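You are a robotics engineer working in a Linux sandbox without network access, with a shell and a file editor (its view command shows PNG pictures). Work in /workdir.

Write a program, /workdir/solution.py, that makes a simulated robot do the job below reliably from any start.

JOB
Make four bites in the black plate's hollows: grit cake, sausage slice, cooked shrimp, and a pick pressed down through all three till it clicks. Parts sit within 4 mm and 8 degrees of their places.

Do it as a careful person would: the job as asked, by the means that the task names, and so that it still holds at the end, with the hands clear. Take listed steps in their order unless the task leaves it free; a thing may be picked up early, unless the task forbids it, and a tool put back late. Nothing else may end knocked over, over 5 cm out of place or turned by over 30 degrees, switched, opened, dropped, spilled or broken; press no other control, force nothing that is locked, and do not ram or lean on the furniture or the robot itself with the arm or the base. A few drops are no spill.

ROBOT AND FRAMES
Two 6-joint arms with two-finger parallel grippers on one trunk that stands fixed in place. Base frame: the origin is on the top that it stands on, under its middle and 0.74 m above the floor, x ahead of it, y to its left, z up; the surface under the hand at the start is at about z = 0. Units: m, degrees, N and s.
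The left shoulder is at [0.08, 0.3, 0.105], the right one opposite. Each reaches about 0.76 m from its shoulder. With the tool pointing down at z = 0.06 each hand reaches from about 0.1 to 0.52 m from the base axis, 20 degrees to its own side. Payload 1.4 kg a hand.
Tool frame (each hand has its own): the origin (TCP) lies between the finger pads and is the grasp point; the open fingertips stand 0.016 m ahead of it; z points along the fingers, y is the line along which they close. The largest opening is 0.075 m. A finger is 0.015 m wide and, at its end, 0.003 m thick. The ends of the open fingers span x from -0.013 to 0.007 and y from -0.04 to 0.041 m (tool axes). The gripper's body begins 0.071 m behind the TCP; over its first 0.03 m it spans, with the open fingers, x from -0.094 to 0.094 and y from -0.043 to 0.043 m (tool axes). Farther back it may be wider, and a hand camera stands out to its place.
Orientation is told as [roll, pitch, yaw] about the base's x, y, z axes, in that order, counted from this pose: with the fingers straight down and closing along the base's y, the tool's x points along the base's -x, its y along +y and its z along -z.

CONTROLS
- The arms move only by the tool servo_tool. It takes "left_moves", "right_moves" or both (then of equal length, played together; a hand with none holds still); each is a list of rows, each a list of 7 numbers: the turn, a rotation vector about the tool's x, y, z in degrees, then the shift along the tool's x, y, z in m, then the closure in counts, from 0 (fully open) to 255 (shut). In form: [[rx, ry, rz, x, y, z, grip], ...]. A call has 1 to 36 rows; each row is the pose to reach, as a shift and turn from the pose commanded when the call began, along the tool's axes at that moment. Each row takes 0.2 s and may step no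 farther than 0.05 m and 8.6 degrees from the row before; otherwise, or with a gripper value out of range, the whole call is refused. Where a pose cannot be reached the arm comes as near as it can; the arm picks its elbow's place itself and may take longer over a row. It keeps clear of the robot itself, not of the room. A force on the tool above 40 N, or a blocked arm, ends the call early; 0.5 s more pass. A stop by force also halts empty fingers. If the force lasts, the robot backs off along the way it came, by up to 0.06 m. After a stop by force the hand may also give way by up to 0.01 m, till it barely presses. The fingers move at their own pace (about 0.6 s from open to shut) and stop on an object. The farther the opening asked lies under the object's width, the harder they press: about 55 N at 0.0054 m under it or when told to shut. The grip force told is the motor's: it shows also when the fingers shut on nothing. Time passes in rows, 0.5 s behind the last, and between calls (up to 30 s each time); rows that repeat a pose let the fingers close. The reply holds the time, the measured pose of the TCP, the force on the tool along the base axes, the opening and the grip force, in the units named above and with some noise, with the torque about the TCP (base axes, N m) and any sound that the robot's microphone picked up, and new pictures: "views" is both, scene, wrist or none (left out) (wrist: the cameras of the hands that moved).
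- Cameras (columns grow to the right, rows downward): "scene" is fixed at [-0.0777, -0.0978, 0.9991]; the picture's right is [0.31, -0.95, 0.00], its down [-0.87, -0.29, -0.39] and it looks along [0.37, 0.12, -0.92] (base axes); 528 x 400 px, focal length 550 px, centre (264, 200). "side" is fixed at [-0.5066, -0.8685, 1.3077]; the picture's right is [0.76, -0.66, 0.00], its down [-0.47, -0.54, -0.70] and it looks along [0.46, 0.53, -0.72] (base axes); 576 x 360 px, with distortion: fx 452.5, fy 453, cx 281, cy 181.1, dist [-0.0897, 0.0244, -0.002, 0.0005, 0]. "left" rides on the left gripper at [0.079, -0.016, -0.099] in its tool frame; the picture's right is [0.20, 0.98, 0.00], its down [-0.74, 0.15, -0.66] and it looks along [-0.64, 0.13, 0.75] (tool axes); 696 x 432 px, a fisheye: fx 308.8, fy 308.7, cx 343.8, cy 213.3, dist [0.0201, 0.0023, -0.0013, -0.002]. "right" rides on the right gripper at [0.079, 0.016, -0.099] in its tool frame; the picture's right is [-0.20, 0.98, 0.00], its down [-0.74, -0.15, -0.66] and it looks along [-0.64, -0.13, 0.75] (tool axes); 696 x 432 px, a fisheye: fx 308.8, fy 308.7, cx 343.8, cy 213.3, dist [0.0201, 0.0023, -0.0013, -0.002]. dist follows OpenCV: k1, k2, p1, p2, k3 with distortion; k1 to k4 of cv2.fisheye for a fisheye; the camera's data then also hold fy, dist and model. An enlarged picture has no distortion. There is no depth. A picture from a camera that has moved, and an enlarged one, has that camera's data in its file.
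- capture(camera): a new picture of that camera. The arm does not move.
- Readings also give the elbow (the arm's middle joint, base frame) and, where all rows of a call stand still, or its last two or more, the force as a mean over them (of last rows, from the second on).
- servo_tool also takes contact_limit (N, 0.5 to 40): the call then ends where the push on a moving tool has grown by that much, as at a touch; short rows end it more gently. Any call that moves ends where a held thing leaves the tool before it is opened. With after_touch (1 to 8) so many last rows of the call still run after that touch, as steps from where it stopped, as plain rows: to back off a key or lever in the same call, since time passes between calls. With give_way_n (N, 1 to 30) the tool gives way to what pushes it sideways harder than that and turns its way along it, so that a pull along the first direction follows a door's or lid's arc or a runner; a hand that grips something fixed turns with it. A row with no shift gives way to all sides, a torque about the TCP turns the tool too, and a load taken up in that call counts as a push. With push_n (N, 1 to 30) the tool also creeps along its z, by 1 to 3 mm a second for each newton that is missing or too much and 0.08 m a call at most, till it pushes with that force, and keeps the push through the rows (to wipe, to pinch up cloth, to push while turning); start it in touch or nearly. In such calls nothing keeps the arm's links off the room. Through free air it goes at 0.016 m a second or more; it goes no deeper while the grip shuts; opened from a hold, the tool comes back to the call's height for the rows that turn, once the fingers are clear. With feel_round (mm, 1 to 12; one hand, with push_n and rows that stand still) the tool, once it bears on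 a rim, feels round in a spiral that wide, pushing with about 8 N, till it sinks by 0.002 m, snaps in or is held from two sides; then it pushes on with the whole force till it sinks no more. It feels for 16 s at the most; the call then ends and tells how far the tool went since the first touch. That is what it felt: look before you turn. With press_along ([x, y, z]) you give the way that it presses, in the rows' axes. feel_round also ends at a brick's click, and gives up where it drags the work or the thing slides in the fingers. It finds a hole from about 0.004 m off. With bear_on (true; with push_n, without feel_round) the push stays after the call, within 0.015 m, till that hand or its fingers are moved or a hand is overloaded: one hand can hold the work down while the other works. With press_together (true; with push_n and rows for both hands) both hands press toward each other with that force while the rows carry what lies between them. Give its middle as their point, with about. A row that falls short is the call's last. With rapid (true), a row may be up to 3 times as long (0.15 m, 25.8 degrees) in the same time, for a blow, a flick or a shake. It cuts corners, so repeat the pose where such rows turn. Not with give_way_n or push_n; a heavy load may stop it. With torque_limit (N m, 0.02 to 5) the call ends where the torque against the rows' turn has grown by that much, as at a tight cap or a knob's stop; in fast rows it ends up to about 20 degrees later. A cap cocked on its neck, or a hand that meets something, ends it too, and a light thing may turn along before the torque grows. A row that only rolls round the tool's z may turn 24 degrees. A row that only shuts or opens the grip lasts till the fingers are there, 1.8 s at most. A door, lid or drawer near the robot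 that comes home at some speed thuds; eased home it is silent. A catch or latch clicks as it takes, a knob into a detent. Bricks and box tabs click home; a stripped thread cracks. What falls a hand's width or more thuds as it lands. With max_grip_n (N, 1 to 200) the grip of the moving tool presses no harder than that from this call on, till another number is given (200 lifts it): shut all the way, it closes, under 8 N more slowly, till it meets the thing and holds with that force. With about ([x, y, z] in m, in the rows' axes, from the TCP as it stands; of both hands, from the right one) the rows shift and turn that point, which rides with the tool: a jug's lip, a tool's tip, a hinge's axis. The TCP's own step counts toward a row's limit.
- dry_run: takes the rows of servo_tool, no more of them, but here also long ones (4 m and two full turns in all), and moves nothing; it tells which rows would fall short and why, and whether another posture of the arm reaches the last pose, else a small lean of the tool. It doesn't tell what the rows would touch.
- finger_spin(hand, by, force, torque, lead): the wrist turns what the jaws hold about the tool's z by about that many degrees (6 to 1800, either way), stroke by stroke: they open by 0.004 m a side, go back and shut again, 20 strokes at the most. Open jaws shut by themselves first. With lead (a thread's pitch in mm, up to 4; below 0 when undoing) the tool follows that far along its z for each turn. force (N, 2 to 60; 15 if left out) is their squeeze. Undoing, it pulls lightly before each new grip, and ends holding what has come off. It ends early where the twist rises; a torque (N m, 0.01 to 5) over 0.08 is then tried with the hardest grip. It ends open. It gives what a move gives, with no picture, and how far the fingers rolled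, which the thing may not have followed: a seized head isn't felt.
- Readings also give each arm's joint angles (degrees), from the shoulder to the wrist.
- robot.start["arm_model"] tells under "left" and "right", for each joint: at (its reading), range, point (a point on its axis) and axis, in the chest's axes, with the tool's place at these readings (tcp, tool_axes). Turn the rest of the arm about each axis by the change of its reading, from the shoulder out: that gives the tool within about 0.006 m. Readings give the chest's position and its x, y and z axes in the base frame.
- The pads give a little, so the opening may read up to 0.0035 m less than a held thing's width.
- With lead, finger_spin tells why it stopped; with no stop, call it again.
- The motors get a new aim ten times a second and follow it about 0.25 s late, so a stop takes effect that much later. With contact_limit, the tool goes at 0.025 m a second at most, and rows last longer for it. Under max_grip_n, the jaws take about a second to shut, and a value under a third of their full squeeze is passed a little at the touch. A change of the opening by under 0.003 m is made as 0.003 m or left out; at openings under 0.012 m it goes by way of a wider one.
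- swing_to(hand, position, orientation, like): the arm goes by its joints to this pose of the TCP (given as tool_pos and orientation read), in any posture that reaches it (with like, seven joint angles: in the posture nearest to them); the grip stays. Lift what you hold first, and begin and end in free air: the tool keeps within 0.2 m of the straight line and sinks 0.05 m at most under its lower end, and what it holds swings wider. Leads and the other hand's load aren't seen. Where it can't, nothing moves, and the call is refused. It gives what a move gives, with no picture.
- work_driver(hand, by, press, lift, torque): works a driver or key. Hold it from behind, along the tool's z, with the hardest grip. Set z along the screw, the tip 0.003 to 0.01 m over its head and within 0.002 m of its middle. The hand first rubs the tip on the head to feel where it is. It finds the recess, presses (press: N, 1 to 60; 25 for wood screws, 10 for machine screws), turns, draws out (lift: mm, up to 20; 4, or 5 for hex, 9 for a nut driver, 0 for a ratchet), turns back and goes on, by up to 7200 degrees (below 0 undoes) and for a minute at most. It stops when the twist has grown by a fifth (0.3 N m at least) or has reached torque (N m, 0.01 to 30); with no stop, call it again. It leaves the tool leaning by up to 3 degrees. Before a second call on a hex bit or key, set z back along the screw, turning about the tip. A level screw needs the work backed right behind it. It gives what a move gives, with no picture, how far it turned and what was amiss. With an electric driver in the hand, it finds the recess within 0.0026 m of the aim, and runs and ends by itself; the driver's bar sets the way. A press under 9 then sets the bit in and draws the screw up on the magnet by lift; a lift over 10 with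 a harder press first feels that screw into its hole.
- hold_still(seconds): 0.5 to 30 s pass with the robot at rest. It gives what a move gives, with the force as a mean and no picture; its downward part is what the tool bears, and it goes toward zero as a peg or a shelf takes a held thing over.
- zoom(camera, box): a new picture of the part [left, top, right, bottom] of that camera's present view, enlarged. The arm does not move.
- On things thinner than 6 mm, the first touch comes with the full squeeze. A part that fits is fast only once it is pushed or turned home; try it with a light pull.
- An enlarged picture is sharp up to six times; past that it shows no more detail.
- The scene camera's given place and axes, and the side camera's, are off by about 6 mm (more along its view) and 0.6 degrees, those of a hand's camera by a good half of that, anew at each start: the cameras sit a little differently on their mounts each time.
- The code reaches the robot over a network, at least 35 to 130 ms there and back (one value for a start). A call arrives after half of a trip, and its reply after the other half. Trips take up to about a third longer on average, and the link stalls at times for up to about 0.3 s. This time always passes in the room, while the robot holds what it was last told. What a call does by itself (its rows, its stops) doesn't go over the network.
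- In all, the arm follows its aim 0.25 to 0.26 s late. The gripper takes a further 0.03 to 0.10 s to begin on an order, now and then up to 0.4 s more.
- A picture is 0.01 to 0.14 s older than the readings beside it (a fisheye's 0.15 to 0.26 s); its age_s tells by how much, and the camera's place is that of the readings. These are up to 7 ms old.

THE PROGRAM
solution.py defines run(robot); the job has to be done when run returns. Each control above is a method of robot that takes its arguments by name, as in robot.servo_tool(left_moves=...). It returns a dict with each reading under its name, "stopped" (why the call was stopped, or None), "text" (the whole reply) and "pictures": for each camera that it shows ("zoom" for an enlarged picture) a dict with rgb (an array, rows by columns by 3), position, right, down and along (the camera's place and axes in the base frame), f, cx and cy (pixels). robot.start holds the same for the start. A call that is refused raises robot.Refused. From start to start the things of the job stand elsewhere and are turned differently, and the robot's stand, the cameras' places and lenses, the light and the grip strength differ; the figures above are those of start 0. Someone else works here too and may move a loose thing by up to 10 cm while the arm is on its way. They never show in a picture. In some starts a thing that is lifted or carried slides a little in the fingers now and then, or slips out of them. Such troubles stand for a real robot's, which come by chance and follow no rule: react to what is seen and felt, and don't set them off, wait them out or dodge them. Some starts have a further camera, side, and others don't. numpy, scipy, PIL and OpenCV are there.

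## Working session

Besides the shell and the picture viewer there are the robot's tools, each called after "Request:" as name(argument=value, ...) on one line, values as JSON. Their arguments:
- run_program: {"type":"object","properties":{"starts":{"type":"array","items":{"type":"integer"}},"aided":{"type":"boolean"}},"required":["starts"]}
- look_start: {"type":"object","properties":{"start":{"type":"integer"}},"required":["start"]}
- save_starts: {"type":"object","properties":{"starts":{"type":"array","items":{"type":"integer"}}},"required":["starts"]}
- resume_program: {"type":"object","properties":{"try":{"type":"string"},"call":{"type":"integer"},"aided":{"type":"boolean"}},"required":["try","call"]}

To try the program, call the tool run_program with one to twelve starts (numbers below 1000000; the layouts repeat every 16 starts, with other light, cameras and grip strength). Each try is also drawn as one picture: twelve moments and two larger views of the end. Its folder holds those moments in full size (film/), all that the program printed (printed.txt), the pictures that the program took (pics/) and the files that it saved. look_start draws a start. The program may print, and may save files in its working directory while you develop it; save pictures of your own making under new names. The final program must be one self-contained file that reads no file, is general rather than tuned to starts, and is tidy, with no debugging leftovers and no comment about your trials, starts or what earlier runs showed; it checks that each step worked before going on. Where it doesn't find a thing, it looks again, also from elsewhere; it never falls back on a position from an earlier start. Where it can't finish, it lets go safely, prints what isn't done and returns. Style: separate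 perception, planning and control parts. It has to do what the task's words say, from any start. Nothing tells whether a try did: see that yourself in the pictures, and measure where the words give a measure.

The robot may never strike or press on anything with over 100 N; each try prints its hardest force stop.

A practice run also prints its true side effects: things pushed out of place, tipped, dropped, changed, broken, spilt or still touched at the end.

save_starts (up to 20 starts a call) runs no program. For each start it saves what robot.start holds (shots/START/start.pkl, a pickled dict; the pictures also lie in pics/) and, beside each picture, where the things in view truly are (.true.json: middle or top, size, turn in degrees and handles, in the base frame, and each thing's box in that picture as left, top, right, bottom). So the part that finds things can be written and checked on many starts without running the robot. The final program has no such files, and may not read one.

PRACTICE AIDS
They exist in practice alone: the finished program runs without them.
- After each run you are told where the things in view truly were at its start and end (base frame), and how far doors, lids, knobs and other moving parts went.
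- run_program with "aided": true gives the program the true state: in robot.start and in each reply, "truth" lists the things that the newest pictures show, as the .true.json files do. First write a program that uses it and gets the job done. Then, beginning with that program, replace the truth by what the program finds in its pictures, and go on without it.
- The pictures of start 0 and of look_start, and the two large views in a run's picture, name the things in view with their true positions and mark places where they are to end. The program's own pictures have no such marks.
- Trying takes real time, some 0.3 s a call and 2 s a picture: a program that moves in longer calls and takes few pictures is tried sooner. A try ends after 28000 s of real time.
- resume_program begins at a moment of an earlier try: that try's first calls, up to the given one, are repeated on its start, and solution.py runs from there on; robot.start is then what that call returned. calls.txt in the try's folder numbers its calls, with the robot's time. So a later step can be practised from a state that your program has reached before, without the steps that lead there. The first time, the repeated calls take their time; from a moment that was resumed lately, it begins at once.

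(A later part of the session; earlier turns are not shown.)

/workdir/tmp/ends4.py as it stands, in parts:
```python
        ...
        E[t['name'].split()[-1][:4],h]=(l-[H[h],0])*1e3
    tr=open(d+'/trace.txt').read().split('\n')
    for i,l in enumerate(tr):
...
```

Request:
run_program(starts=[218,234,250,266,231,247,263,223,239,236,226,229], aided=true)

```text
start 218: the program ran to its end; ended at 970 s after 683 calls; force stops 0; side effects: none; picture: runs/086_start218/film.png
truly, at the start (base frame, m): long stoneware plate middle [0.312, 0.102, 0.006], turned -91.0 degrees; grit cake middle [0.12, 0.061, 0.01], turned -157.0 degrees; sausage slice middle [0.499, 0.37, 0.005], turned 165.0 degrees; cooked shrimp middle [0.435, 0.238, 0.011], turned -72.0 degrees; grit cake middle [0.608, 0.382, 0.01], turned -63.0 degrees; sausage slice middle [0.373, 0.441, 0.005], turned 173.0 degrees; cooked shrimp middle [0.448, 0.161, 0.011], turned 18.0 degrees; grit cake middle [0.207, 0.198, 0.01], turned -53.0 degrees; sausage slice middle [0.137, -0.172, 0.005], turned 26.0 degrees; cooked shrimp middle [0.458, 0.085, 0.011], turned 133.0 degrees; grit cake middle [0.305, 0.363, 0.01], turned -21.0 degrees; sausage slice middle [0.182, -0.04, 0.005], turned 154.0 degrees; cooked shrimp middle [0.469, 0.008, 0.011], turned -152.0 degrees; bamboo pick middle [0.36, -0.175, 0.044], turned -79.0 degrees; bamboo pick middle [0.405, -0.166, 0.044], turned -79.0 degrees; bamboo pick middle [0.45, -0.157, 0.044], turned -79.0 degrees
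truly, at the end (base frame, m): long stoneware plate middle [0.312, 0.102, 0.006], turned -91.0 degrees; grit cake middle [0.313, 0.141, 0.017], turned -113.0 degrees; sausage slice middle [0.315, 0.219, 0.032], turned 124.0 degrees; cooked shrimp middle [0.313, 0.141, 0.044], turned 28.0 degrees; grit cake middle [0.31, -0.015, 0.017], turned -77.0 degrees; sausage slice middle [0.313, 0.141, 0.032], turned 86.0 degrees; cooked shrimp middle [0.313, 0.062, 0.044], turned 27.0 degrees; grit cake middle [0.314, 0.218, 0.017], turned -61.0 degrees; sausage slice middle [0.313, 0.063, 0.032], turned 77.0 degrees; cooked shrimp middle [0.315, 0.219, 0.044], turned 30.0 degrees; grit cake middle [0.312, 0.063, 0.017], turned -68.0 degrees; sausage slice middle [0.311, -0.014, 0.032], turned 138.0 degrees; cooked shrimp middle [0.312, -0.015, 0.044], turned 28.0 degrees; bamboo pick middle [0.312, 0.063, 0.05], turned -48.0 degrees; bamboo pick middle [0.31, -0.015, 0.05], turned -53.0 degrees; bamboo pick middle [0.314, 0.218, 0.05], turned -34.0 degrees
Setback: the fingers did not get round a grit cake.
  !! 466 661.8 servo_tool [] stopped in row 3 (left hand): the held thing left the tool; 
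  !! 551 791.1 servo_tool [] stopped in row 3 (right hand): the held thing left the tool;
Bite 1: done.
Bite 2: done.
Bite 3: done.
Bite 4: done.
calls 683 clock 966.5 real 1276 cpu 43

start 234: the program ran to its end; ended at 934 s after 656 calls; force stops 0; side effects: none; picture: runs/086_start234/film.png
truly, at the start (base frame, m): long stoneware plate middle [0.312, 0.102, 0.006], turned -91.0 degrees; grit cake middle [0.12, 0.061, 0.01], turned -157.0 degrees; sausage slice middle [0.499, 0.37, 0.005], turned 165.0 degrees; cooked shrimp middle [0.435, 0.238, 0.011], turned -72.0 degrees; grit cake middle [0.608, 0.382, 0.01], turned -63.0 degrees; sausage slice middle [0.373, 0.441, 0.005], turned 173.0 degrees; cooked shrimp middle [0.448, 0.161, 0.011], turned 18.0 degrees; grit cake middle [0.207, 0.198, 0.01], turned -53.0 degrees; sausage slice middle [0.137, -0.172, 0.005], turned 26.0 degrees; cooked shrimp middle [0.458, 0.085, 0.011], turned 133.0 degrees; grit cake middle [0.305, 0.363, 0.01], turned -21.0 degrees; sausage slice middle [0.182, -0.04, 0.005], turned 154.0 degrees; cooked shrimp middle [0.469, 0.008, 0.011], turned -152.0 degrees; bamboo pick middle [0.36, -0.175, 0.044], turned -79.0 degrees; bamboo pick middle [0.405, -0.166, 0.044], turned -79.0 degrees; bamboo pick middle [0.45, -0.157, 0.044], turned -79.0 degrees
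truly, at the end (base frame, m): long stoneware plate middle [0.312, 0.102, 0.006], turned -91.0 degrees; grit cake middle [0.313, 0.141, 0.017], turned -113.0 degrees; sausage slice middle [0.314, 0.219, 0.032], turned 121.0 degrees; cooked shrimp middle [0.313, 0.14, 0.044], turned 27.0 degrees; grit cake middle [0.311, -0.015, 0.017], turned -68.0 degrees; sausage slice middle [0.312, 0.141, 0.032], turned 111.0 degrees; cooked shrimp middle [0.312, 0.063, 0.044], turned 29.0 degrees; grit cake middle [0.311, 0.063, 0.017], turned -80.0 degrees; sausage slice middle [0.311, -0.015, 0.032], turned 42.0 degrees; cooked shrimp middle [0.315, 0.218, 0.044], turned 27.0 degrees; grit cake middle [0.314, 0.218, 0.017], turned -53.0 degrees; sausage slice middle [0.311, 0.062, 0.032], turned -177.0 degrees; cooked shrimp middle [0.312, -0.016, 0.044], turned 27.0 degrees; bamboo pick middle [0.314, 0.218, 0.05], turned -37.0 degrees; bamboo pick middle [0.311, 0.063, 0.05], turned -47.0 degrees; bamboo pick middle [0.311, -0.015, 0.05], turned -50.0 degrees
  !! 202 279.2 servo_tool [] stopped in row 3 (left hand): the held thing left the tool; 
  !! 229 313.7 servo_tool [] stopped in row 3 (left hand): the held thing left the tool; 
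  !! 397 551.6 servo_tool [] stopped in row 3 (left hand): the held thing left the tool; 
  !! 464 655.7 servo_tool [] stopped in row 3 (right hand): the held thing left the tool;
  !! 499 713.2 servo_tool [] stopped in row 3 (left hand): the held thing left the tool; 
Bite 1: done.
Bite 2: done.
Bite 3: done.
Bite 4: done.
calls 656 clock 930.9 real 1235 cpu 41

start 250: the program ran to its end; ended at 1070 s after 745 calls; force stops 0; side effects: none; picture: runs/086_start250/film.png
truly, at the start (base frame, m): long stoneware plate middle [0.312, 0.102, 0.006], turned -91.0 degrees; grit cake middle [0.12, 0.061, 0.01], turned -157.0 degrees; sausage slice middle [0.499, 0.37, 0.005], turned 165.0 degrees; cooked shrimp middle [0.435, 0.238, 0.011], turned -72.0 degrees; grit cake middle [0.608, 0.382, 0.01], turned -63.0 degrees; sausage slice middle [0.373, 0.441, 0.005], turned 173.0 degrees; cooked shrimp middle [0.448, 0.161, 0.011], turned 18.0 degrees; grit cake middle [0.207, 0.198, 0.01], turned -53.0 degrees; sausage slice middle [0.137, -0.172, 0.005], turned 26.0 degrees; cooked shrimp middle [0.458, 0.085, 0.011], turned 133.0 degrees; grit cake middle [0.305, 0.363, 0.01], turned -21.0 degrees; sausage slice middle [0.182, -0.04, 0.005], turned 154.0 degrees; cooked shrimp middle [0.469, 0.008, 0.011], turned -152.0 degrees; bamboo pick middle [0.36, -0.175, 0.044], turned -79.0 degrees; bamboo pick middle [0.405, -0.166, 0.044], turned -79.0 degrees; bamboo pick middle [0.45, -0.157, 0.044], turned -79.0 degrees
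truly, at the end (base frame, m): long stoneware plate middle [0.312, 0.102, 0.006], turned -91.0 degrees; grit cake middle [0.314, 0.14, 0.017], turned -113.0 degrees; sausage slice middle [0.312, 0.062, 0.032], turned 129.0 degrees; cooked shrimp middle [0.314, 0.14, 0.044], turned 27.0 degrees; grit cake middle [0.309, -0.016, 0.017], turned -66.0 degrees; sausage slice middle [0.312, 0.218, 0.032], turned 136.0 degrees; cooked shrimp middle [0.313, 0.063, 0.044], turned 29.0 degrees; grit cake middle [0.312, 0.062, 0.017], turned -81.0 degrees; sausage slice middle [0.309, -0.017, 0.032], turned -52.0 degrees; cooked shrimp middle [0.313, 0.219, 0.044], turned 28.0 degrees; grit cake middle [0.314, 0.218, 0.017], turned -38.0 degrees; sausage slice middle [0.314, 0.14, 0.032], turned 166.0 degrees; cooked shrimp middle [0.31, -0.016, 0.044], turned 27.0 degrees; bamboo pick middle [0.314, 0.218, 0.05], turned -66.0 degrees; bamboo pick middle [0.309, -0.016, 0.05], turned -53.0 degrees; bamboo pick middle [0.314, 0.14, 0.05], turned -52.0 degrees
  !! 198 279.0 servo_tool [] stopped in row 3 (left hand): the held thing left the tool; 
  !! 520 754.6 servo_tool [] stopped in row 3 (left hand): the held thing left the tool; 
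  !! 577 834.7 servo_tool [] stopped in row 3 (left hand): the held thing left the tool; 
Bite 1: done.
Bite 2: done.
Bite 3: done.
Bite 4: done.
calls 745 clock 1067.0 real 1365 cpu 49

start 266: the program ran to its end; ended at 948 s after 667 calls; force stops 0; side effects: none; picture: runs/086_start266/film.png
truly, at the start (base frame, m): long stoneware plate middle [0.312, 0.102, 0.006], turned -91.0 degrees; grit cake middle [0.12, 0.061, 0.01], turned -157.0 degrees; sausage slice middle [0.499, 0.37, 0.005], turned 165.0 degrees; cooked shrimp middle [0.435, 0.238, 0.011], turned -72.0 degrees; grit cake middle [0.608, 0.382, 0.01], turned -63.0 degrees; sausage slice middle [0.373, 0.441, 0.005], turned 173.0 degrees; cooked shrimp middle [0.448, 0.161, 0.011], turned 18.0 degrees; grit cake middle [0.207, 0.198, 0.01], turned -53.0 degrees; sausage slice middle [0.137, -0.172, 0.005], turned 26.0 degrees; cooked shrimp middle [0.458, 0.085, 0.011], turned 133.0 degrees; grit cake middle [0.305, 0.363, 0.01], turned -21.0 degrees; sausage slice middle [0.182, -0.04, 0.005], turned 154.0 degrees; cooked shrimp middle [0.469, 0.008, 0.011], turned -152.0 degrees; bamboo pick middle [0.36, -0.175, 0.044], turned -79.0 degrees; bamboo pick middle [0.405, -0.166, 0.044], turned -79.0 degrees; bamboo pick middle [0.45, -0.157, 0.044], turned -79.0 degrees
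truly, at the end (base frame, m): long stoneware plate middle [0.312, 0.102, 0.006], turned -91.0 degrees; grit cake middle [0.312, 0.062, 0.017], turned -148.0 degrees; sausage slice middle [0.314, 0.217, 0.032], turned 133.0 degrees; cooked shrimp middle [0.312, 0.062, 0.044], turned 27.0 degrees; grit cake middle [0.314, 0.217, 0.017], turned -33.0 degrees; sausage slice middle [0.312, 0.063, 0.032], turned 51.0 degrees; cooked shrimp middle [0.31, -0.016, 0.044], turned 27.0 degrees; grit cake middle [0.312, 0.14, 0.017], turned -64.0 degrees; sausage slice middle [0.31, -0.016, 0.032], turned -25.0 degrees; cooked shrimp middle [0.314, 0.216, 0.044], turned 29.0 degrees; grit cake middle [0.31, -0.016, 0.017], turned -73.0 degrees; sausage slice middle [0.312, 0.14, 0.032], turned -168.0 degrees; cooked shrimp middle [0.313, 0.14, 0.044], turned 29.0 degrees; bamboo pick middle [0.314, 0.217, 0.05], turned -8.0 degrees; bamboo pick middle [0.312, 0.062, 0.05], turned -86.0 degrees; bamboo pick middle [0.312, 0.14, 0.05], turned -84.0 degrees
  !! 86 123.3 servo_tool [] stopped in row 7 (left hand): the held thing left the tool; 
Setback: the left arm stopped: stopped in row 7 (left hand): the held thing left the tool; the commanded pose is now the measured one.
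  !! 232 320.2 servo_tool [] stopped in row 3 (left hand): the held thing left the tool; 
  !! 378 537.3 servo_tool [] stopped in row 3 (left hand): the held thing left the tool; 
  !! 442 620.7 servo_tool [] stopped in row 3 (left hand): the held thing left the tool; 
  !! 472 659.1 servo_tool [] stopped in row 3 (left hand): the held thing left the tool; 
Bite 1: done.
Bite 2: done.
Bite 3: done.
Bite 4: done.
calls 667 clock 944.8 real 1163 cpu 41

start 231: the program ran to its end; ended at 867 s after 613 calls; force stops 0; side effects: none; picture: runs/086_start231/film.png
truly, at the start (base frame, m): long stoneware plate middle [0.322, 0.063, 0.006], turned -89.0 degrees; grit cake middle [0.151, -0.035, 0.01], turned -152.0 degrees; sausage slice middle [0.528, 0.365, 0.005], turned 17.0 degrees; cooked shrimp middle [0.481, 0.205, 0.011], turned -81.0 degrees; grit cake middle [0.306, 0.277, 0.01], turned 116.0 degrees; sausage slice middle [0.196, 0.311, 0.005], turned 53.0 degrees; cooked shrimp middle [0.48, 0.127, 0.011], turned 9.0 degrees; grit cake middle [0.341, 0.39, 0.01], turned -118.0 degrees; sausage slice middle [0.42, -0.279, 0.005], turned -79.0 degrees; cooked shrimp middle [0.479, 0.05, 0.011], turned 124.0 degrees; grit cake middle [0.19, 0.057, 0.01], turned 135.0 degrees; sausage slice middle [0.233, -0.092, 0.005], turned -77.0 degrees; cooked shrimp middle [0.476, -0.028, 0.011], turned -161.0 degrees; bamboo pick middle [0.36, -0.173, 0.044], turned -104.0 degrees; bamboo pick middle [0.405, -0.185, 0.044], turned -104.0 degrees; bamboo pick middle [0.449, -0.196, 0.044], turned -104.0 degrees
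truly, at the end (base frame, m): long stoneware plate middle [0.322, 0.063, 0.006], turned -89.0 degrees; grit cake middle [0.322, 0.024, 0.017], turned -169.0 degrees; sausage slice middle [0.323, 0.024, 0.032], turned -39.0 degrees; cooked shrimp middle [0.323, 0.024, 0.044], turned 29.0 degrees; grit cake middle [0.322, 0.18, 0.017], turned 100.0 degrees; sausage slice middle [0.322, 0.18, 0.032], turned -18.0 degrees; cooked shrimp middle [0.321, 0.18, 0.044], turned 29.0 degrees; grit cake middle [0.321, 0.103, 0.017], turned -174.0 degrees; sausage slice middle [0.323, -0.054, 0.032], turned -30.0 degrees; cooked shrimp middle [0.322, 0.101, 0.044], turned 31.0 degrees; grit cake middle [0.324, -0.053, 0.017], turned 110.0 degrees; sausage slice middle [0.321, 0.102, 0.032], turned -47.0 degrees; cooked shrimp middle [0.324, -0.054, 0.044], turned 29.0 degrees; bamboo pick middle [0.322, 0.18, 0.05], turned -70.0 degrees; bamboo pick middle [0.322, 0.024, 0.05], turned -77.0 degrees; bamboo pick middle [0.324, -0.053, 0.05], turned -74.0 degrees
  !! 189 258.9 servo_tool [] stopped in row 3 (left hand): the held thing left the tool; 
  !! 355 495.4 servo_tool [] stopped in row 3 (right hand): the held thing left the tool;
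  !! 411 580.3 servo_tool [] stopped in row 3 (left hand): the held thing left the tool; 
  !! 470 672.6 servo_tool [] stopped in row 3 (right hand): the held thing left the tool;
Bite 1: done.
Bite 2: done.
Bite 3: done.
Bite 4: done.
calls 613 clock 864.0 real 1109 cpu 35

start 247: the program ran to its end; ended at 903 s after 645 calls; force stops 0; side effects: none; picture: runs/086_start247/film.png
truly, at the start (base frame, m): long stoneware plate middle [0.322, 0.063, 0.006], turned -89.0 degrees; grit cake middle [0.151, -0.035, 0.01], turned -152.0 degrees; sausage slice middle [0.528, 0.365, 0.005], turned 17.0 degrees; cooked shrimp middle [0.481, 0.205, 0.011], turned -81.0 degrees; grit cake middle [0.306, 0.277, 0.01], turned 116.0 degrees; sausage slice middle [0.196, 0.311, 0.005], turned 53.0 degrees; cooked shrimp middle [0.48, 0.127, 0.011], turned 9.0 degrees; grit cake middle [0.341, 0.39, 0.01], turned -118.0 degrees; sausage slice middle [0.42, -0.279, 0.005], turned -79.0 degrees; cooked shrimp middle [0.479, 0.05, 0.011], turned 124.0 degrees; grit cake middle [0.19, 0.057, 0.01], turned 135.0 degrees; sausage slice middle [0.233, -0.092, 0.005], turned -77.0 degrees; cooked shrimp middle [0.476, -0.028, 0.011], turned -161.0 degrees; bamboo pick middle [0.36, -0.173, 0.044], turned -104.0 degrees; bamboo pick middle [0.405, -0.185, 0.044], turned -104.0 degrees; bamboo pick middle [0.449, -0.196, 0.044], turned -104.0 degrees
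truly, at the end (base frame, m): long stoneware plate middle [0.322, 0.063, 0.006], turned -89.0 degrees; grit cake middle [0.323, 0.025, 0.017], turned -168.0 degrees; sausage slice middle [0.322, 0.101, 0.032], turned -48.0 degrees; cooked shrimp middle [0.323, 0.024, 0.044], turned 29.0 degrees; grit cake middle [0.321, 0.18, 0.017], turned 101.0 degrees; sausage slice middle [0.321, 0.179, 0.032], turned -17.0 degrees; cooked shrimp middle [0.32, 0.179, 0.044], turned 29.0 degrees; grit cake middle [0.322, 0.102, 0.017], turned -173.0 degrees; sausage slice middle [0.323, -0.055, 0.032], turned -40.0 degrees; cooked shrimp middle [0.323, 0.1, 0.044], turned 30.0 degrees; grit cake middle [0.323, -0.055, 0.017], turned 111.0 degrees; sausage slice middle [0.323, 0.024, 0.032], turned -54.0 degrees; cooked shrimp middle [0.324, -0.055, 0.044], turned 29.0 degrees; bamboo pick middle [0.321, 0.18, 0.05], turned -69.0 degrees; bamboo pick middle [0.323, 0.025, 0.05], turned -78.0 degrees; bamboo pick middle [0.323, -0.055, 0.05], turned -76.0 degrees
Setback: a sausage slice is no longer where it was.
  !! 432 593.0 servo_tool [] stopped in row 3 (left hand): the held thing left the tool; 
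  !! 496 692.3 servo_tool [] stopped in row 3 (right hand): the held thing left the tool;
Bite 1: done.
Bite 2: done.
Bite 3: done.
Bite 4: done.
calls 645 clock 899.5 real 1149 cpu 40

start 263: the program ran to its end; ended at 925 s after 666 calls; force stops 0; side effects: none; picture: runs/086_start263/film.png
truly, at the start (base frame, m): long stoneware plate middle [0.322, 0.063, 0.006], turned -89.0 degrees; grit cake middle [0.151, -0.035, 0.01], turned -152.0 degrees; sausage slice middle [0.528, 0.365, 0.005], turned 17.0 degrees; cooked shrimp middle [0.481, 0.205, 0.011], turned -81.0 degrees; grit cake middle [0.306, 0.277, 0.01], turned 116.0 degrees; sausage slice middle [0.196, 0.311, 0.005], turned 53.0 degrees; cooked shrimp middle [0.48, 0.127, 0.011], turned 9.0 degrees; grit cake middle [0.341, 0.39, 0.01], turned -118.0 degrees; sausage slice middle [0.42, -0.279, 0.005], turned -79.0 degrees; cooked shrimp middle [0.479, 0.05, 0.011], turned 124.0 degrees; grit cake middle [0.19, 0.057, 0.01], turned 135.0 degrees; sausage slice middle [0.233, -0.092, 0.005], turned -77.0 degrees; cooked shrimp middle [0.476, -0.028, 0.011], turned -161.0 degrees; bamboo pick middle [0.36, -0.173, 0.044], turned -104.0 degrees; bamboo pick middle [0.405, -0.185, 0.044], turned -104.0 degrees; bamboo pick middle [0.449, -0.196, 0.044], turned -104.0 degrees
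truly, at the end (base frame, m): long stoneware plate middle [0.322, 0.063, 0.006], turned -89.0 degrees; grit cake middle [0.324, 0.025, 0.017], turned -168.0 degrees; sausage slice middle [0.324, 0.024, 0.032], turned -38.0 degrees; cooked shrimp middle [0.323, 0.024, 0.044], turned 31.0 degrees; grit cake middle [0.322, 0.102, 0.017], turned 86.0 degrees; sausage slice middle [0.321, 0.102, 0.032], turned -39.0 degrees; cooked shrimp middle [0.321, 0.179, 0.044], turned 29.0 degrees; grit cake middle [0.321, 0.18, 0.017], turned -165.0 degrees; sausage slice middle [0.324, -0.055, 0.032], turned -41.0 degrees; cooked shrimp middle [0.322, 0.101, 0.044], turned 30.0 degrees; grit cake middle [0.324, -0.054, 0.017], turned 110.0 degrees; sausage slice middle [0.322, 0.179, 0.032], turned -33.0 degrees; cooked shrimp middle [0.325, -0.055, 0.044], turned 29.0 degrees; bamboo pick middle [0.321, 0.18, 0.05], turned -100.0 degrees; bamboo pick middle [0.324, -0.054, 0.05], turned -91.0 degrees; bamboo pick middle [0.324, 0.025, 0.05], turned -68.0 degrees
  !! 394 547.1 servo_tool [] stopped in row 3 (left hand): the held thing left the tool; 
  !! 450 630.2 servo_tool [] stopped in row 3 (right hand): the held thing left the tool;
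Bite 1: done.
Bite 2: done.
Bite 3: done.
Bite 4: done.
calls 666 clock 921.9 real 1215 cpu 37

start 223: the program ran to its end; ended at 798 s after 572 calls; force stops 0; side effects: none; picture: runs/086_start223/film.png
truly, at the start (base frame, m): long stoneware plate middle [0.205, 0.079, 0.006], turned -84.0 degrees; grit cake middle [0.065, 0.465, 0.01], turned -43.0 degrees; sausage slice middle [-0.029, 0.32, 0.005], turned -78.0 degrees; cooked shrimp middle [0.367, 0.249, 0.011], turned -85.0 degrees; grit cake middle [0.238, 0.444, 0.01], turned -86.0 degrees; sausage slice middle [0.563, 0.392, 0.005], turned -164.0 degrees; cooked shrimp middle [0.361, 0.171, 0.011], turned 5.0 degrees; grit cake middle [0.298, 0.357, 0.01], turned 32.0 degrees; sausage slice middle [0.073, 0.116, 0.005], turned -66.0 degrees; cooked shrimp middle [0.354, 0.095, 0.011], turned 120.0 degrees; grit cake middle [0.354, 0.528, 0.01], turned -81.0 degrees; sausage slice middle [0.209, -0.22, 0.005], turned 180.0 degrees; cooked shrimp middle [0.346, 0.017, 0.011], turned -165.0 degrees; bamboo pick middle [0.314, -0.183, 0.044], turned -81.0 degrees; bamboo pick middle [0.36, -0.175, 0.044], turned -81.0 degrees; bamboo pick middle [0.405, -0.168, 0.044], turned -81.0 degrees
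truly, at the end (base frame, m): long stoneware plate middle [0.205, 0.079, 0.006], turned -84.0 degrees; grit cake middle [0.201, 0.118, 0.017], turned -137.0 degrees; sausage slice middle [0.202, 0.119, 0.032], turned -108.0 degrees; cooked shrimp middle [0.21, 0.041, 0.044], turned 34.0 degrees; grit cake middle [0.21, 0.041, 0.017], turned 113.0 degrees; sausage slice middle [0.219, -0.036, 0.032], turned 136.0 degrees; cooked shrimp middle [0.194, 0.196, 0.044], turned 36.0 degrees; grit cake middle [0.219, -0.037, 0.017], turned -63.0 degrees; sausage slice middle [0.193, 0.196, 0.032], turned -31.0 degrees; cooked shrimp middle [0.201, 0.118, 0.044], turned 34.0 degrees; grit cake middle [0.193, 0.196, 0.017], turned -91.0 degrees; sausage slice middle [0.209, 0.041, 0.032], turned -121.0 degrees; cooked shrimp middle [0.22, -0.037, 0.044], turned 36.0 degrees; bamboo pick middle [0.193, 0.196, 0.05], turned -34.0 degrees; bamboo pick middle [0.219, -0.037, 0.05], turned -47.0 degrees; bamboo pick middle [0.201, 0.118, 0.05], turned -28.0 degrees
  !! 310 430.0 servo_tool [] stopped in row 3 (left hand): the held thing left the tool; 
  !! 367 509.8 servo_tool [] stopped in row 3 (left hand): the held thing left the tool; 
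Bite 1: done.
Bite 2: done.
Bite 3: done.
Bite 4: done.
calls 572 clock 794.9 real 1085 cpu 36

start 239: the program ran to its end; ended at 809 s after 557 calls; force stops 0; side effects: none; picture: runs/086_start239/film.png
truly, at the start (base frame, m): long stoneware plate middle [0.205, 0.079, 0.006], turned -84.0 degrees; grit cake middle [0.065, 0.465, 0.01], turned -43.0 degrees; sausage slice middle [-0.029, 0.32, 0.005], turned -78.0 degrees; cooked shrimp middle [0.367, 0.249, 0.011], turned -85.0 degrees; grit cake middle [0.238, 0.444, 0.01], turned -86.0 degrees; sausage slice middle [0.563, 0.392, 0.005], turned -164.0 degrees; cooked shrimp middle [0.361, 0.171, 0.011], turned 5.0 degrees; grit cake middle [0.298, 0.357, 0.01], turned 32.0 degrees; sausage slice middle [0.073, 0.116, 0.005], turned -66.0 degrees; cooked shrimp middle [0.354, 0.095, 0.011], turned 120.0 degrees; grit cake middle [0.354, 0.528, 0.01], turned -81.0 degrees; sausage slice middle [0.209, -0.22, 0.005], turned 180.0 degrees; cooked shrimp middle [0.346, 0.017, 0.011], turned -165.0 degrees; bamboo pick middle [0.314, -0.183, 0.044], turned -81.0 degrees; bamboo pick middle [0.36, -0.175, 0.044], turned -81.0 degrees; bamboo pick middle [0.405, -0.168, 0.044], turned -81.0 degrees
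truly, at the end (base frame, m): long stoneware plate middle [0.205, 0.079, 0.006], turned -84.0 degrees; grit cake middle [0.218, -0.037, 0.017], turned 157.0 degrees; sausage slice middle [0.2, 0.117, 0.032], turned -83.0 degrees; cooked shrimp middle [0.211, 0.04, 0.044], turned 35.0 degrees; grit cake middle [0.201, 0.118, 0.017], turned 124.0 degrees; sausage slice middle [0.211, 0.041, 0.032], turned 141.0 degrees; cooked shrimp middle [0.193, 0.196, 0.044], turned 34.0 degrees; grit cake middle [0.21, 0.04, 0.017], turned -58.0 degrees; sausage slice middle [0.192, 0.196, 0.032], turned -32.0 degrees; cooked shrimp middle [0.201, 0.117, 0.044], turned 34.0 degrees; grit cake middle [0.193, 0.196, 0.017], turned -92.0 degrees; sausage slice middle [0.218, -0.037, 0.032], turned -130.0 degrees; cooked shrimp middle [0.218, -0.037, 0.044], turned 35.0 degrees; bamboo pick middle [0.193, 0.196, 0.05], turned -35.0 degrees; bamboo pick middle [0.21, 0.04, 0.05], turned -41.0 degrees; bamboo pick middle [0.218, -0.037, 0.05], turned -41.0 degrees
  !! 186 271.6 servo_tool [] stopped in row 3 (left hand): the held thing left the tool; 
  !! 311 453.1 servo_tool [] stopped in row 3 (left hand): the held thing left the tool; 
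  !! 370 540.9 servo_tool [] stopped in row 3 (left hand): the held thing left the tool; 
Bite 1: done.
Bite 2: done.
Bite 3: done.
Bite 4: done.
calls 557 clock 806.3 real 1064 cpu 34

start 236: the program ran to its end; ended at 1498 s after 1050 calls; force stops 0; side effects: none; picture: runs/086_start236/film.png
truly, at the start (base frame, m): long stoneware plate middle [0.201, 0.051, 0.006], turned 122.0 degrees; grit cake middle [0.201, 0.282, 0.01], turned -52.0 degrees; sausage slice middle [0.524, 0.362, 0.005], turned 37.0 degrees; cooked shrimp middle [0.445, 0.225, 0.011], turned -82.0 degrees; grit cake middle [0.4, 0.477, 0.01], turned -151.0 degrees; sausage slice middle [0.282, 0.459, 0.005], turned 41.0 degrees; cooked shrimp middle [0.444, 0.147, 0.011], turned 8.0 degrees; grit cake middle [0.376, 0.344, 0.01], turned 67.0 degrees; sausage slice middle [0.528, -0.187, 0.005], turned -36.0 degrees; cooked shrimp middle [0.44, 0.07, 0.011], turned 123.0 degrees; grit cake middle [0.601, 0.357, 0.01], turned -169.0 degrees; sausage slice middle [0.172, -0.156, 0.005], turned -130.0 degrees; cooked shrimp middle [0.437, -0.008, 0.011], turned -162.0 degrees; bamboo pick middle [0.311, -0.186, 0.044], turned -89.0 degrees; bamboo pick middle [0.357, -0.186, 0.044], turned -89.0 degrees; bamboo pick middle [0.403, -0.185, 0.044], turned -89.0 degrees
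truly, at the end (base frame, m): long stoneware plate middle [0.201, 0.051, 0.006], turned 122.0 degrees; grit cake middle [0.263, -0.048, 0.017], turned -131.0 degrees; sausage slice middle [0.141, 0.15, 0.032], turned 155.0 degrees; cooked shrimp middle [0.222, 0.017, 0.044], turned 60.0 degrees; grit cake middle [0.181, 0.085, 0.017], turned 71.0 degrees; sausage slice middle [0.181, 0.086, 0.032], turned -158.0 degrees; cooked shrimp middle [0.264, -0.049, 0.044], turned 61.0 degrees; grit cake middle [0.223, 0.018, 0.017], turned -2.0 degrees; sausage slice middle [0.264, -0.049, 0.032], turned 147.0 degrees; cooked shrimp middle [0.182, 0.084, 0.044], turned 62.0 degrees; grit cake middle [0.141, 0.15, 0.017], turned 18.0 degrees; sausage slice middle [0.222, 0.018, 0.032], turned -133.0 degrees; cooked shrimp middle [0.141, 0.149, 0.044], turned 64.0 degrees; bamboo pick middle [0.141, 0.15, 0.05], turned -30.0 degrees; bamboo pick middle [0.263, -0.048, 0.05], turned -74.0 degrees; bamboo pick middle [0.181, 0.085, 0.05], turned -75.0 degrees
  !! 109 151.1 servo_tool [] stopped in row 7 (left hand): the held thing left the tool; 
Setback: the left arm stopped: stopped in row 7 (left hand): the held thing left the tool; the commanded pose is now the measured one.
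  !! 267 374.7 servo_tool [] stopped in row 3 (left hand): the held thing left the tool; 
  !! 310 441.0 servo_tool ["left hand out of reach, approached as far as the arm can: row 3 (row 3: the arm would meet the robot's body; short by 0.006 m and 1.0 degrees)"] None
Setback: the left arm stopped: out of reach.
  !! 646 921.2 servo_tool [] stopped in row 3 (right hand): the held thing left the tool;
  !! 816 1170.2 servo_tool [] stopped in row 3 (left hand): the held thing left the tool; 
  !! 907 1298.6 servo_tool [] stopped in row 3 (left hand): the held thing left the tool; 
Bite 1: done.
Bite 2: done.
Bite 3: done.
Bite 4: done.
calls 1050 clock 1494.8 real 1875 cpu 69

start 226: the program ran to its end; ended at 816 s after 600 calls; force stops 0; side effects: none; picture: runs/086_start226/film.png
truly, at the start (base frame, m): long stoneware plate middle [0.306, 0.217, 0.006], turned 85.0 degrees; grit cake middle [0.326, 0.456, 0.01], turned -145.0 degrees; sausage slice middle [0.413, 0.502, 0.005], turned 13.0 degrees; cooked shrimp middle [0.441, 0.272, 0.011], turned -74.0 degrees; grit cake middle [0.108, 0.49, 0.01], turned -94.0 degrees; sausage slice middle [0.501, 0.574, 0.005], turned 38.0 degrees; cooked shrimp middle [0.45, 0.194, 0.011], turned 16.0 degrees; grit cake middle [0.162, 0.168, 0.01], turned 36.0 degrees; sausage slice middle [0.16, 0.247, 0.005], turned 80.0 degrees; cooked shrimp middle [0.458, 0.118, 0.011], turned 131.0 degrees; grit cake middle [0.159, 0.343, 0.01], turned 119.0 degrees; sausage slice middle [0.249, -0.028, 0.005], turned 10.0 degrees; cooked shrimp middle [0.466, 0.04, 0.011], turned -154.0 degrees; bamboo pick middle [0.381, -0.082, 0.044], turned -89.0 degrees; bamboo pick middle [0.427, -0.081, 0.044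], turned -89.0 degrees; bamboo pick middle [0.473, -0.08, 0.044], turned -89.0 degrees
truly, at the end (base frame, m): long stoneware plate middle [0.306, 0.217, 0.006], turned 85.0 degrees; grit cake middle [0.315, 0.334, 0.017], turned -167.0 degrees; sausage slice middle [0.303, 0.178, 0.032], turned -44.0 degrees; cooked shrimp middle [0.315, 0.333, 0.044], turned 24.0 degrees; grit cake middle [0.311, 0.257, 0.017], turned 179.0 degrees; sausage slice middle [0.297, 0.1, 0.032], turned -32.0 degrees; cooked shrimp middle [0.303, 0.178, 0.044], turned 24.0 degrees; grit cake middle [0.297, 0.101, 0.017], turned 31.0 degrees; sausage slice middle [0.311, 0.256, 0.032], turned 19.0 degrees; cooked shrimp middle [0.31, 0.255, 0.044], turned 24.0 degrees; grit cake middle [0.303, 0.177, 0.017], turned 22.0 degrees; sausage slice middle [0.315, 0.333, 0.032], turned 74.0 degrees; cooked shrimp middle [0.296, 0.099, 0.044], turned 26.0 degrees; bamboo pick middle [0.311, 0.257, 0.05], turned -50.0 degrees; bamboo pick middle [0.315, 0.334, 0.05], turned -70.0 degrees; bamboo pick middle [0.297, 0.101, 0.05], turned -55.0 degrees
  !! 199 259.9 servo_tool [] stopped in row 3 (left hand): the held thing left the tool; 
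  !! 301 400.8 servo_tool [] stopped in row 3 (left hand): the held thing left the tool; 
  !! 386 508.5 servo_tool [] stopped in row 3 (left hand): the held thing left the tool; 
  !! 411 540.2 servo_tool [] stopped in row 3 (left hand): the held thing left the tool; 
Bite 1: done.
Bite 2: done.
Bite 3: done.
Bite 4: done.
calls 600 clock 813.1 real 1137 cpu 32

start 229: the program ran to its end; ended at 927 s after 658 calls; force stops 0; side effects: none; picture: runs/086_start229/film.png
truly, at the start (base frame, m): long stoneware plate middle [0.312, 0.075, 0.006], turned -94.0 degrees; grit cake middle [0.478, 0.521, 0.01], turned 174.0 degrees; sausage slice middle [0.158, 0.228, 0.005], turned -21.0 degrees; cooked shrimp middle [0.438, 0.217, 0.011], turned -80.0 degrees; grit cake middle [0.301, 0.412, 0.01], turned 65.0 degrees; sausage slice middle [0.486, 0.404, 0.005], turned 121.0 degrees; cooked shrimp middle [0.438, 0.14, 0.011], turned 10.0 degrees; grit cake middle [0.398, 0.388, 0.01], turned -44.0 degrees; sausage slice middle [0.202, -0.014, 0.005], turned 130.0 degrees; cooked shrimp middle [0.437, 0.063, 0.011], turned 125.0 degrees; grit cake middle [0.192, 0.356, 0.01], turned 161.0 degrees; sausage slice middle [0.543, -0.212, 0.005], turned -157.0 degrees; cooked shrimp middle [0.436, -0.016, 0.011], turned -160.0 degrees; bamboo pick middle [0.331, -0.147, 0.044], turned -106.0 degrees; bamboo pick middle [0.375, -0.16, 0.044], turned -106.0 degrees; bamboo pick middle [0.419, -0.173, 0.044], turned -106.0 degrees
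truly, at the end (base frame, m): long stoneware plate middle [0.312, 0.075, 0.006], turned -94.0 degrees; grit cake middle [0.305, -0.042, 0.017], turned 135.0 degrees; sausage slice middle [0.32, 0.191, 0.032], turned -105.0 degrees; cooked shrimp middle [0.32, 0.191, 0.044], turned 26.0 degrees; grit cake middle [0.32, 0.191, 0.017], turned 52.0 degrees; sausage slice middle [0.316, 0.114, 0.032], turned 66.0 degrees; cooked shrimp middle [0.315, 0.113, 0.044], turned 25.0 degrees; grit cake middle [0.315, 0.115, 0.017], turned -63.0 degrees; sausage slice middle [0.311, 0.036, 0.032], turned 122.0 degrees; cooked shrimp middle [0.31, 0.036, 0.044], turned 26.0 degrees; grit cake middle [0.311, 0.036, 0.017], turned 151.0 degrees; sausage slice middle [0.305, -0.041, 0.032], turned 88.0 degrees; cooked shrimp middle [0.306, -0.043, 0.044], turned 25.0 degrees; bamboo pick middle [0.32, 0.191, 0.05], turned -64.0 degrees; bamboo pick middle [0.315, 0.115, 0.05], turned -79.0 degrees; bamboo pick middle [0.311, 0.036, 0.05], turned -83.0 degrees
Setback: a grit cake is no longer where it was.
  !! 422 568.7 servo_tool [] stopped in row 3 (right hand): the held thing left the tool;
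  !! 479 658.8 servo_tool [] stopped in row 3 (right hand): the held thing left the tool;
Bite 1: done.
Bite 2: done.
Bite 3: done.
Bite 4: done.
calls 658 clock 923.7 real 1231 cpu 44
```

```bash
cd /workdir && cat tmp/ends4.py | head -30; python tmp/ends4.py 086 2>&1 | tail -20; echo; grep -c "MOVE pick" runs/086_*/trace.txt; grep -H -E "NOWAY|SETBACK|TILTED" runs/086_*/trace.txt | sed 's/runs\///; s/\/trace.txt//' | cut -c1-170
```

```text
# end errors with the per-layout rounding of the plate's true pose estimated away
import glob,pickle,sys,re,numpy as np,os
np.set_printoptions(suppress=True,precision=2,linewidth=160)
H=np.array([-.117,-.039,.039,.117])
cache='/workdir/tmp/ends4.pkl';C=pickle.load(open(cache,'rb')) if os.path.exists(cache) else {}
for d in sorted(sum([glob.glob('/workdir/runs/%s_*'%a) for a in sys.argv[1:]],[])):
    if d in C or not os.path.exists(d+'/log.pkl'): continue
    if 'Bite 4: done' not in open(d+'/printed.txt').read(): continue
    L=pickle.load(open(d+'/log.pkl','rb'))
    T=[l for l in L if l.get('truth')]
    if not T: continue
    T=T[-1]['truth']
    p=[t for t in T if 'plate' in t['name']][0];y=np.radians(p['yaw']%180-180);R=np.array([[np.cos(y),np.sin(y)],[-np.sin(y),np.cos(y)]])
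    E={};M={};V={}
    for t in T:
        if t is p: continue
        l=R@(np.array(t['centre'][:2])-p['centre'][:2]);h=abs(l[0]-H).argmin()
        E[t['name'].split()[-1][:4],h]=(l-[H[h],0])*1e3
    tr=open(d+'/trace.txt').read().split('\n')
    for i,l in enumerate(tr):
        m=re.search(r'PLACED (\w+)[\w ]*? (\d) \[(\S+) (\S+) ',l)
        if m:
            M[m[1][:4],int(m[2])]=np.array([float(m[3]),float(m[4])])
            v=re.search(r'vs true \[(\S+) (\S+) ',tr[i-1])
            if v and m[1]!='pick': V[m[1][:4],int(m[2])]=np.array([float(v[1]),float(v[2])])
    C[d]=dict(E=E,M=M,V=V,plate=(*p['centre'][:2],p['yaw']))
pickle.dump(C,open(cache,'wb'))
runs={d:c for d,c in C.items() if d.split('/')[-1][:3] in sys.argv[1:]}
lay={}
for d,c in C.items(): lay.setdefault(c['plate'],[]).append(c)
(0.323, 0.121, -87.0) 4 [-0.34 -0.18  0.44]
(0.297, -0.121, -91.0) 17 [-0.55 -0.32  0.36]
(0.201, 0.051, 122.0) 5 [-0.35 -0.05  0.15]
(0.274, 0.011, -92.0) 6 [ 0.26 -0.34  0.16]
(0.197, 0.023, -87.0) 4 [ 0.04 -0.27 -0.34]
(0.293, -0.161, -91.0) 3 [-0.35 -0.28  0.42]
(0.295, 0.023, -91.0) 1 [0.2  0.39 0.41]
mean [-0.12 -0.14  0.07]
cake 48 mean [0.07 0.55] sd [0.69 0.6 ]
     [('/086_start226', np.int64(1), [-1.2, 1.8], np.float64(2.2)), ('/086_start263', np.int64(2), [-1.1, 1.7], np.float64(2.0)), ('/086_start266', np.int64(0), [1.8, 0.4], np.float64(1.9)), ('/086_start250', np.int64(1), [0.8, 1.5], np.float64(1.7)), ('/086_start236', np.int64(0), [1.0, 1.4], np.float64(1.7)), ('/086_start231', np.int64(0), [-0.1, 1.5], np.float64(1.5))]
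    centred pct 50/90/99/max [0.78 1.35 1.81 1.82]
slic 48 mean [0.19 0.55] sd [0.72 0.83]
     [('/086_start236', np.int64(1), [-1.5, 1.6], np.float64(2.2)), ('/086_start250', np.int64(3), [1.9, -1.0], np.float64(2.1)), ('/086_start226', np.int64(1), [-0.2, 1.9], np.float64(1.9)), ('/086_start250', np.int64(0), [0.9, -1.7], np.float64(1.9)), ('/086_start266', np.int64(0), [1.8, 0.4], np.float64(1.9)), ('/086_start239', np.int64(2), [-0.4, 1.8], np.float64(1.8))]
    centred pct 50/90/99/max [1.01 1.49 2.32 2.32]
shri 48 mean [0.58 0.78] sd [0.67 0.68]
     [('/086_start266', np.int64(0), [2.8, 0.4], np.float64(2.8)), ('/086_start247', np.int64(1), [1.9, 1.6], np.float64(2.5)), ('/086_start223', np.int64(3), [0.1, 2.3], np.float64(2.3)), ('/086_start234', np.int64(3), [0.8, 1.9], np.float64(2.1)), ('/086_start236', np.int64(0), [1.9, 0.8], np.float64(2.0)), ('/086_start263', np.int64(3), [0.9, 1.7], np.float64(2.0))]
    centred pct 50/90/99/max [0.8  1.34 1.98 2.28]
pick 36 mean [0.05 0.58] sd [0.72 0.65]
     [('/086_start226', np.int64(1), [-1.2, 1.8], np.float64(2.2)), ('/086_start263', np.int64(2), [-1.1, 1.7], np.float64(2.0)), ('/086_start266', np.int64(0), [1.8, 0.4], np.float64(1.9)), ('/086_start250', np.int64(1), [0.8, 1.5], np.float64(1.7)), ('/086_start236', np.int64(0), [1.0, 1.4], np.float64(1.7)), ('/086_start231', np.int64(0), [-0.1, 1.5], np.float64(1.5))]
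    centred pct 50/90/99/max [0.82 1.44 1.82 1.83]

runs/086_start218/trace.txt:4
runs/086_start223/trace.txt:4
runs/086_start226/trace.txt:4
runs/086_start229/trace.txt:4
runs/086_start231/trace.txt:4
runs/086_start234/trace.txt:4
runs/086_start236/trace.txt:6
runs/086_start239/trace.txt:4
runs/086_start247/trace.txt:4
runs/086_start250/trace.txt:6
runs/086_start263/trace.txt:4
runs/086_start266/trace.txt:4
086_start218:163 230 SETBACK the fingers did not get round a grit cake
086_start223:347 479 NOWAY the left arm has no free way
086_start226:566 768 NOWAY the pick did not go home
086_start229:113 139 SETBACK a grit cake is no longer where it was
086_start236:109 151 SETBACK the left arm stopped: stopped in row 7 (left hand): the held thing left the tool; the commanded pose is now the measured one
086_start236:114 155 SETBACK the grit cake has left the fingers
086_start236:310 441 SETBACK the left arm stopped: out of reach
086_start236:349 480   TILTED bamboo pick [0.310 -0.179 0.044] foot/top [0.004 0.084] tilt 8
086_start236:365 508 NOWAY the shrimp of bite 1 has moved
086_start236:410 576 NOWAY the sausage slice of bite 1 has moved
086_start236:466 652 NOWAY the grit cake of bite 1 has moved
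086_start236:713 1008 NOWAY the grit cake of bite 4 has moved
086_start247:269 370 SETBACK a sausage slice is no longer where it was
086_start250:260 365 NOWAY the shrimp of bite 1 has moved
086_start250:313 448 NOWAY the pick did not go home
086_start250:326 466 NOWAY the pick did not go home
086_start250:334 478 NOWAY the pick did not go home
086_start250:351 508 NOWAY the pick did not go home
086_start263:261 354 NOWAY the pick did not go home
086_start266:86 123 SETBACK the left arm stopped: stopped in row 7 (left hand): the held thing left the tool; the commanded pose is now the measured one
086_start266:91 127 SETBACK the grit cake has left the fingers
086_start266:300 420 NOWAY the pick did not go home
```

```bash
cd /workdir && grep -h "MOVE pick" runs/086_*/trace.txt | awk '{print $NF}' | sort | uniq -c; grep -h "held pick" runs/086_*/trace.txt | grep -o "vs true.*" | head -100 | awk '{print}' | tr '\n' ';' | cut -c1-3500; echo; cat dev/lint.py
```

```text
     23 -15
      8 -22
      7 -29
     14 -35
vs true [1.6 -3.7 2.2] tilt 3;vs true [1.5 -0.1 0.9] tilt 1;vs true [0.3 -2.5 0.6] tilt 3;vs true [0.2 -0.6 1.0] tilt 0;vs true [-0.2 -1.0 1.2] tilt 1;vs true [0.5 -1.7 0.9] tilt 1;vs true [139.3 186.3 50.9] tilt 0;vs true [-73.7 -5.2 54.9] tilt 0;vs true [-2.5 -4.3 0.4] tilt 3;vs true [-0.9 -0.3 -1.0] tilt 2;vs true [0.2 -1.8 0.7] tilt 1;vs true [1.3 -1.5 0.4] tilt 1;vs true [0.7 -2.7 1.0] tilt 3;vs true [-0.0 0.0 0.5] tilt 0;vs true [151.0 220.7 51.5] tilt 0;vs true [77.2 -0.4 55.2] tilt 0;vs true [-0.6 -2.9 -0.3] tilt 3;vs true [0.1 0.9 -0.7] tilt 1;vs true [-1.9 -2.2 0.1] tilt 3;vs true [-0.4 0.4 0.6] tilt 1;vs true [2.8 -3.2 0.3] tilt 1;vs true [1.3 -1.0 0.8] tilt 1;vs true [165.7 235.7 47.9] tilt 0;vs true [-60.5 -9.7 47.4] tilt 0;vs true [-71.1 -17.6 48.1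] tilt 0;vs true [-2.6 -3.2 0.1] tilt 3;vs true [-0.7 0.2 -0.2] tilt 1;vs true [12.5 40.0 57.5] tilt 3;vs true [-115.0 -77.5 60.9] tilt 3;vs true [2.0 -3.4 0.5] tilt 3;vs true [0.8 -1.0 -0.1] tilt 0;vs true [-0.1 -3.2 -0.2] tilt 2;vs true [0.1 -0.5 0.0] tilt 1;vs true [-3.8 -1.9 0.5] tilt 4;vs true [-0.7 -2.2 0.1] tilt 0;vs true [-0.6 0.5 0.1] tilt 2;vs true [0.5 0.1 -0.3] tilt 1;vs true [-0.9 0.4 0.1] tilt 2;vs true [0.3 1.1 0.3] tilt 0;vs true [158.2 167.3 48.1] tilt 0;vs true [-77.0 -2.5 53.0] tilt 0;vs true [-2.5 -18.9 5.7] tilt 4;vs true [-0.3 -0.7 1.2] tilt 1;vs true [0.6 -3.6 2.1] tilt 3;vs true [0.7 -0.7 1.5] tilt 1;vs true [1.9 -1.6 0.7] tilt 3;vs true [1.6 0.6 0.7] tilt 0;vs true [130.4 185.3 53.5] tilt 0;vs true [-75.8 -4.5 53.5] tilt 0;vs true [0.7 7.3 0.4] tilt 3;vs true [-0.6 2.5 0.5] tilt 1;vs true [-1.6 -3.4 -1.0] tilt 1;vs true [-0.4 -2.6 -0.7] tilt 2;vs true [-0.8 0.9 1.4] tilt 1;vs true [-0.1 -0.6 0.0] tilt 0;vs true [0.7 2.3 1.4] tilt 0;vs true [2.7 5.5 -0.3] tilt 5;vs true [-0.1 1.1 -0.1] tilt 1;vs true [-2.8 6.6 -0.2] tilt 6;vs true [-1.2 2.6 -0.9] tilt 1;vs true [-0.4 -0.6 -0.3] tilt 2;vs true [-0.3 -0.6 -0.5] tilt 2;vs true [225.8 80.8 50.5] tilt 0;vs true [-77.2 0.4 53.7] tilt 0;vs true [-2.1 -5.9 -0.2] tilt 2;vs true [-0.6 -2.2 -0.3] tilt 1;vs true [0.7 -2.5 0.9] tilt 3;vs true [0.1 -0.9 -0.3] tilt 0;vs true [1.1 -3.3 1.0] tilt 3;vs true [0.7 -1.2 0.1] tilt 0;vs true [149.8 216.0 48.1] tilt 0;vs true [75.7 -2.1 53.2] tilt 0;vs true [-3.1 -1.2 0.3] tilt 4;vs true [-0.3 -1.3 -0.4] tilt 0;vs true [0.4 0.6 0.5] tilt 2;vs true [0.5 -0.4 -0.0] tilt 1;vs true [-1.5 -0.1 0.7] tilt 3;vs true [0.0 -0.1 0.5] tilt 0;vs true [155.6 169.2 51.5] tilt 0;vs true [76.6 -2.4 54.5] tilt 0;vs true [-6.2 -16.8 4.8] tilt 8;vs true [-0.1 -3.1 0.2] tilt 1;vs true [-1.2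 -0.9 0.5] tilt 2;vs true [0.5 -3.5 1.7] tilt 3;vs true [1.2 -0.9 0.3] tilt 1;vs true [0.0 -0.1 0.3] tilt 1;vs true [1.9 0.3 1.4] tilt 2;vs true [1.5 -0.8 -0.1] tilt 0;vs true [0.1 0.8 0.8] tilt 1;vs true [3.1 -3.1 2.6] tilt 7;vs true [0.5 1.4 0.6] tilt 3;vs true [-1.8 -2.0 0.5] tilt 3;vs true [-0.3 -0.8 0.5] tilt 1;vs true [-7.8 42.8 57.3] tilt 9;vs true [-75.6 -0.4 52.0] tilt 0;vs true [0.8 -4.1 1.9] tilt 6;vs true [0.8 -0.8 0.4] tilt 0;vs true [-3.9 -0.5 0.4] tilt 4;vs true [-0.7 -2.3 -0.3] tilt 1;vs true [1.0 -0.1 0.9] tilt 2;

import ast,re,collections
s=open('/workdir/solution.py').read();t=ast.parse(s)
print('lines',s.count('\n'),'long',[i+1 for i,l in enumerate(s.split('\n')) if len(l)>120])
used=collections.Counter(n.id for n in ast.walk(t) if isinstance(n,ast.Name) and isinstance(n.ctx,ast.Load))
used+=collections.Counter(n.attr for n in ast.walk(t) if isinstance(n,ast.Attribute) and isinstance(n.ctx,ast.Load))
defs=[n.name for n in ast.walk(t) if isinstance(n,(ast.FunctionDef,ast.ClassDef))]
defs+=[(a.asname or a.name).split('.')[0] for n in ast.walk(t) if isinstance(n,(ast.Import,ast.ImportFrom)) for a in n.names]
defs+=[n.id for n in ast.walk(t) if isinstance(n,ast.Name) and isinstance(n.ctx,ast.Store)]
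defs+=[n.attr for n in ast.walk(t) if isinstance(n,ast.Attribute) and isinstance(n.ctx,ast.Store)]
print('unused',sorted({d for d in defs if not used[d] and not d.startswith('_') and d!='run'}))
print('suspect',[l.strip() for l in s.split('\n') if re.search(r'truth|pickle|imwrite|(?<![\w.])open\(|print\(|debug|trial\b',l)])
```

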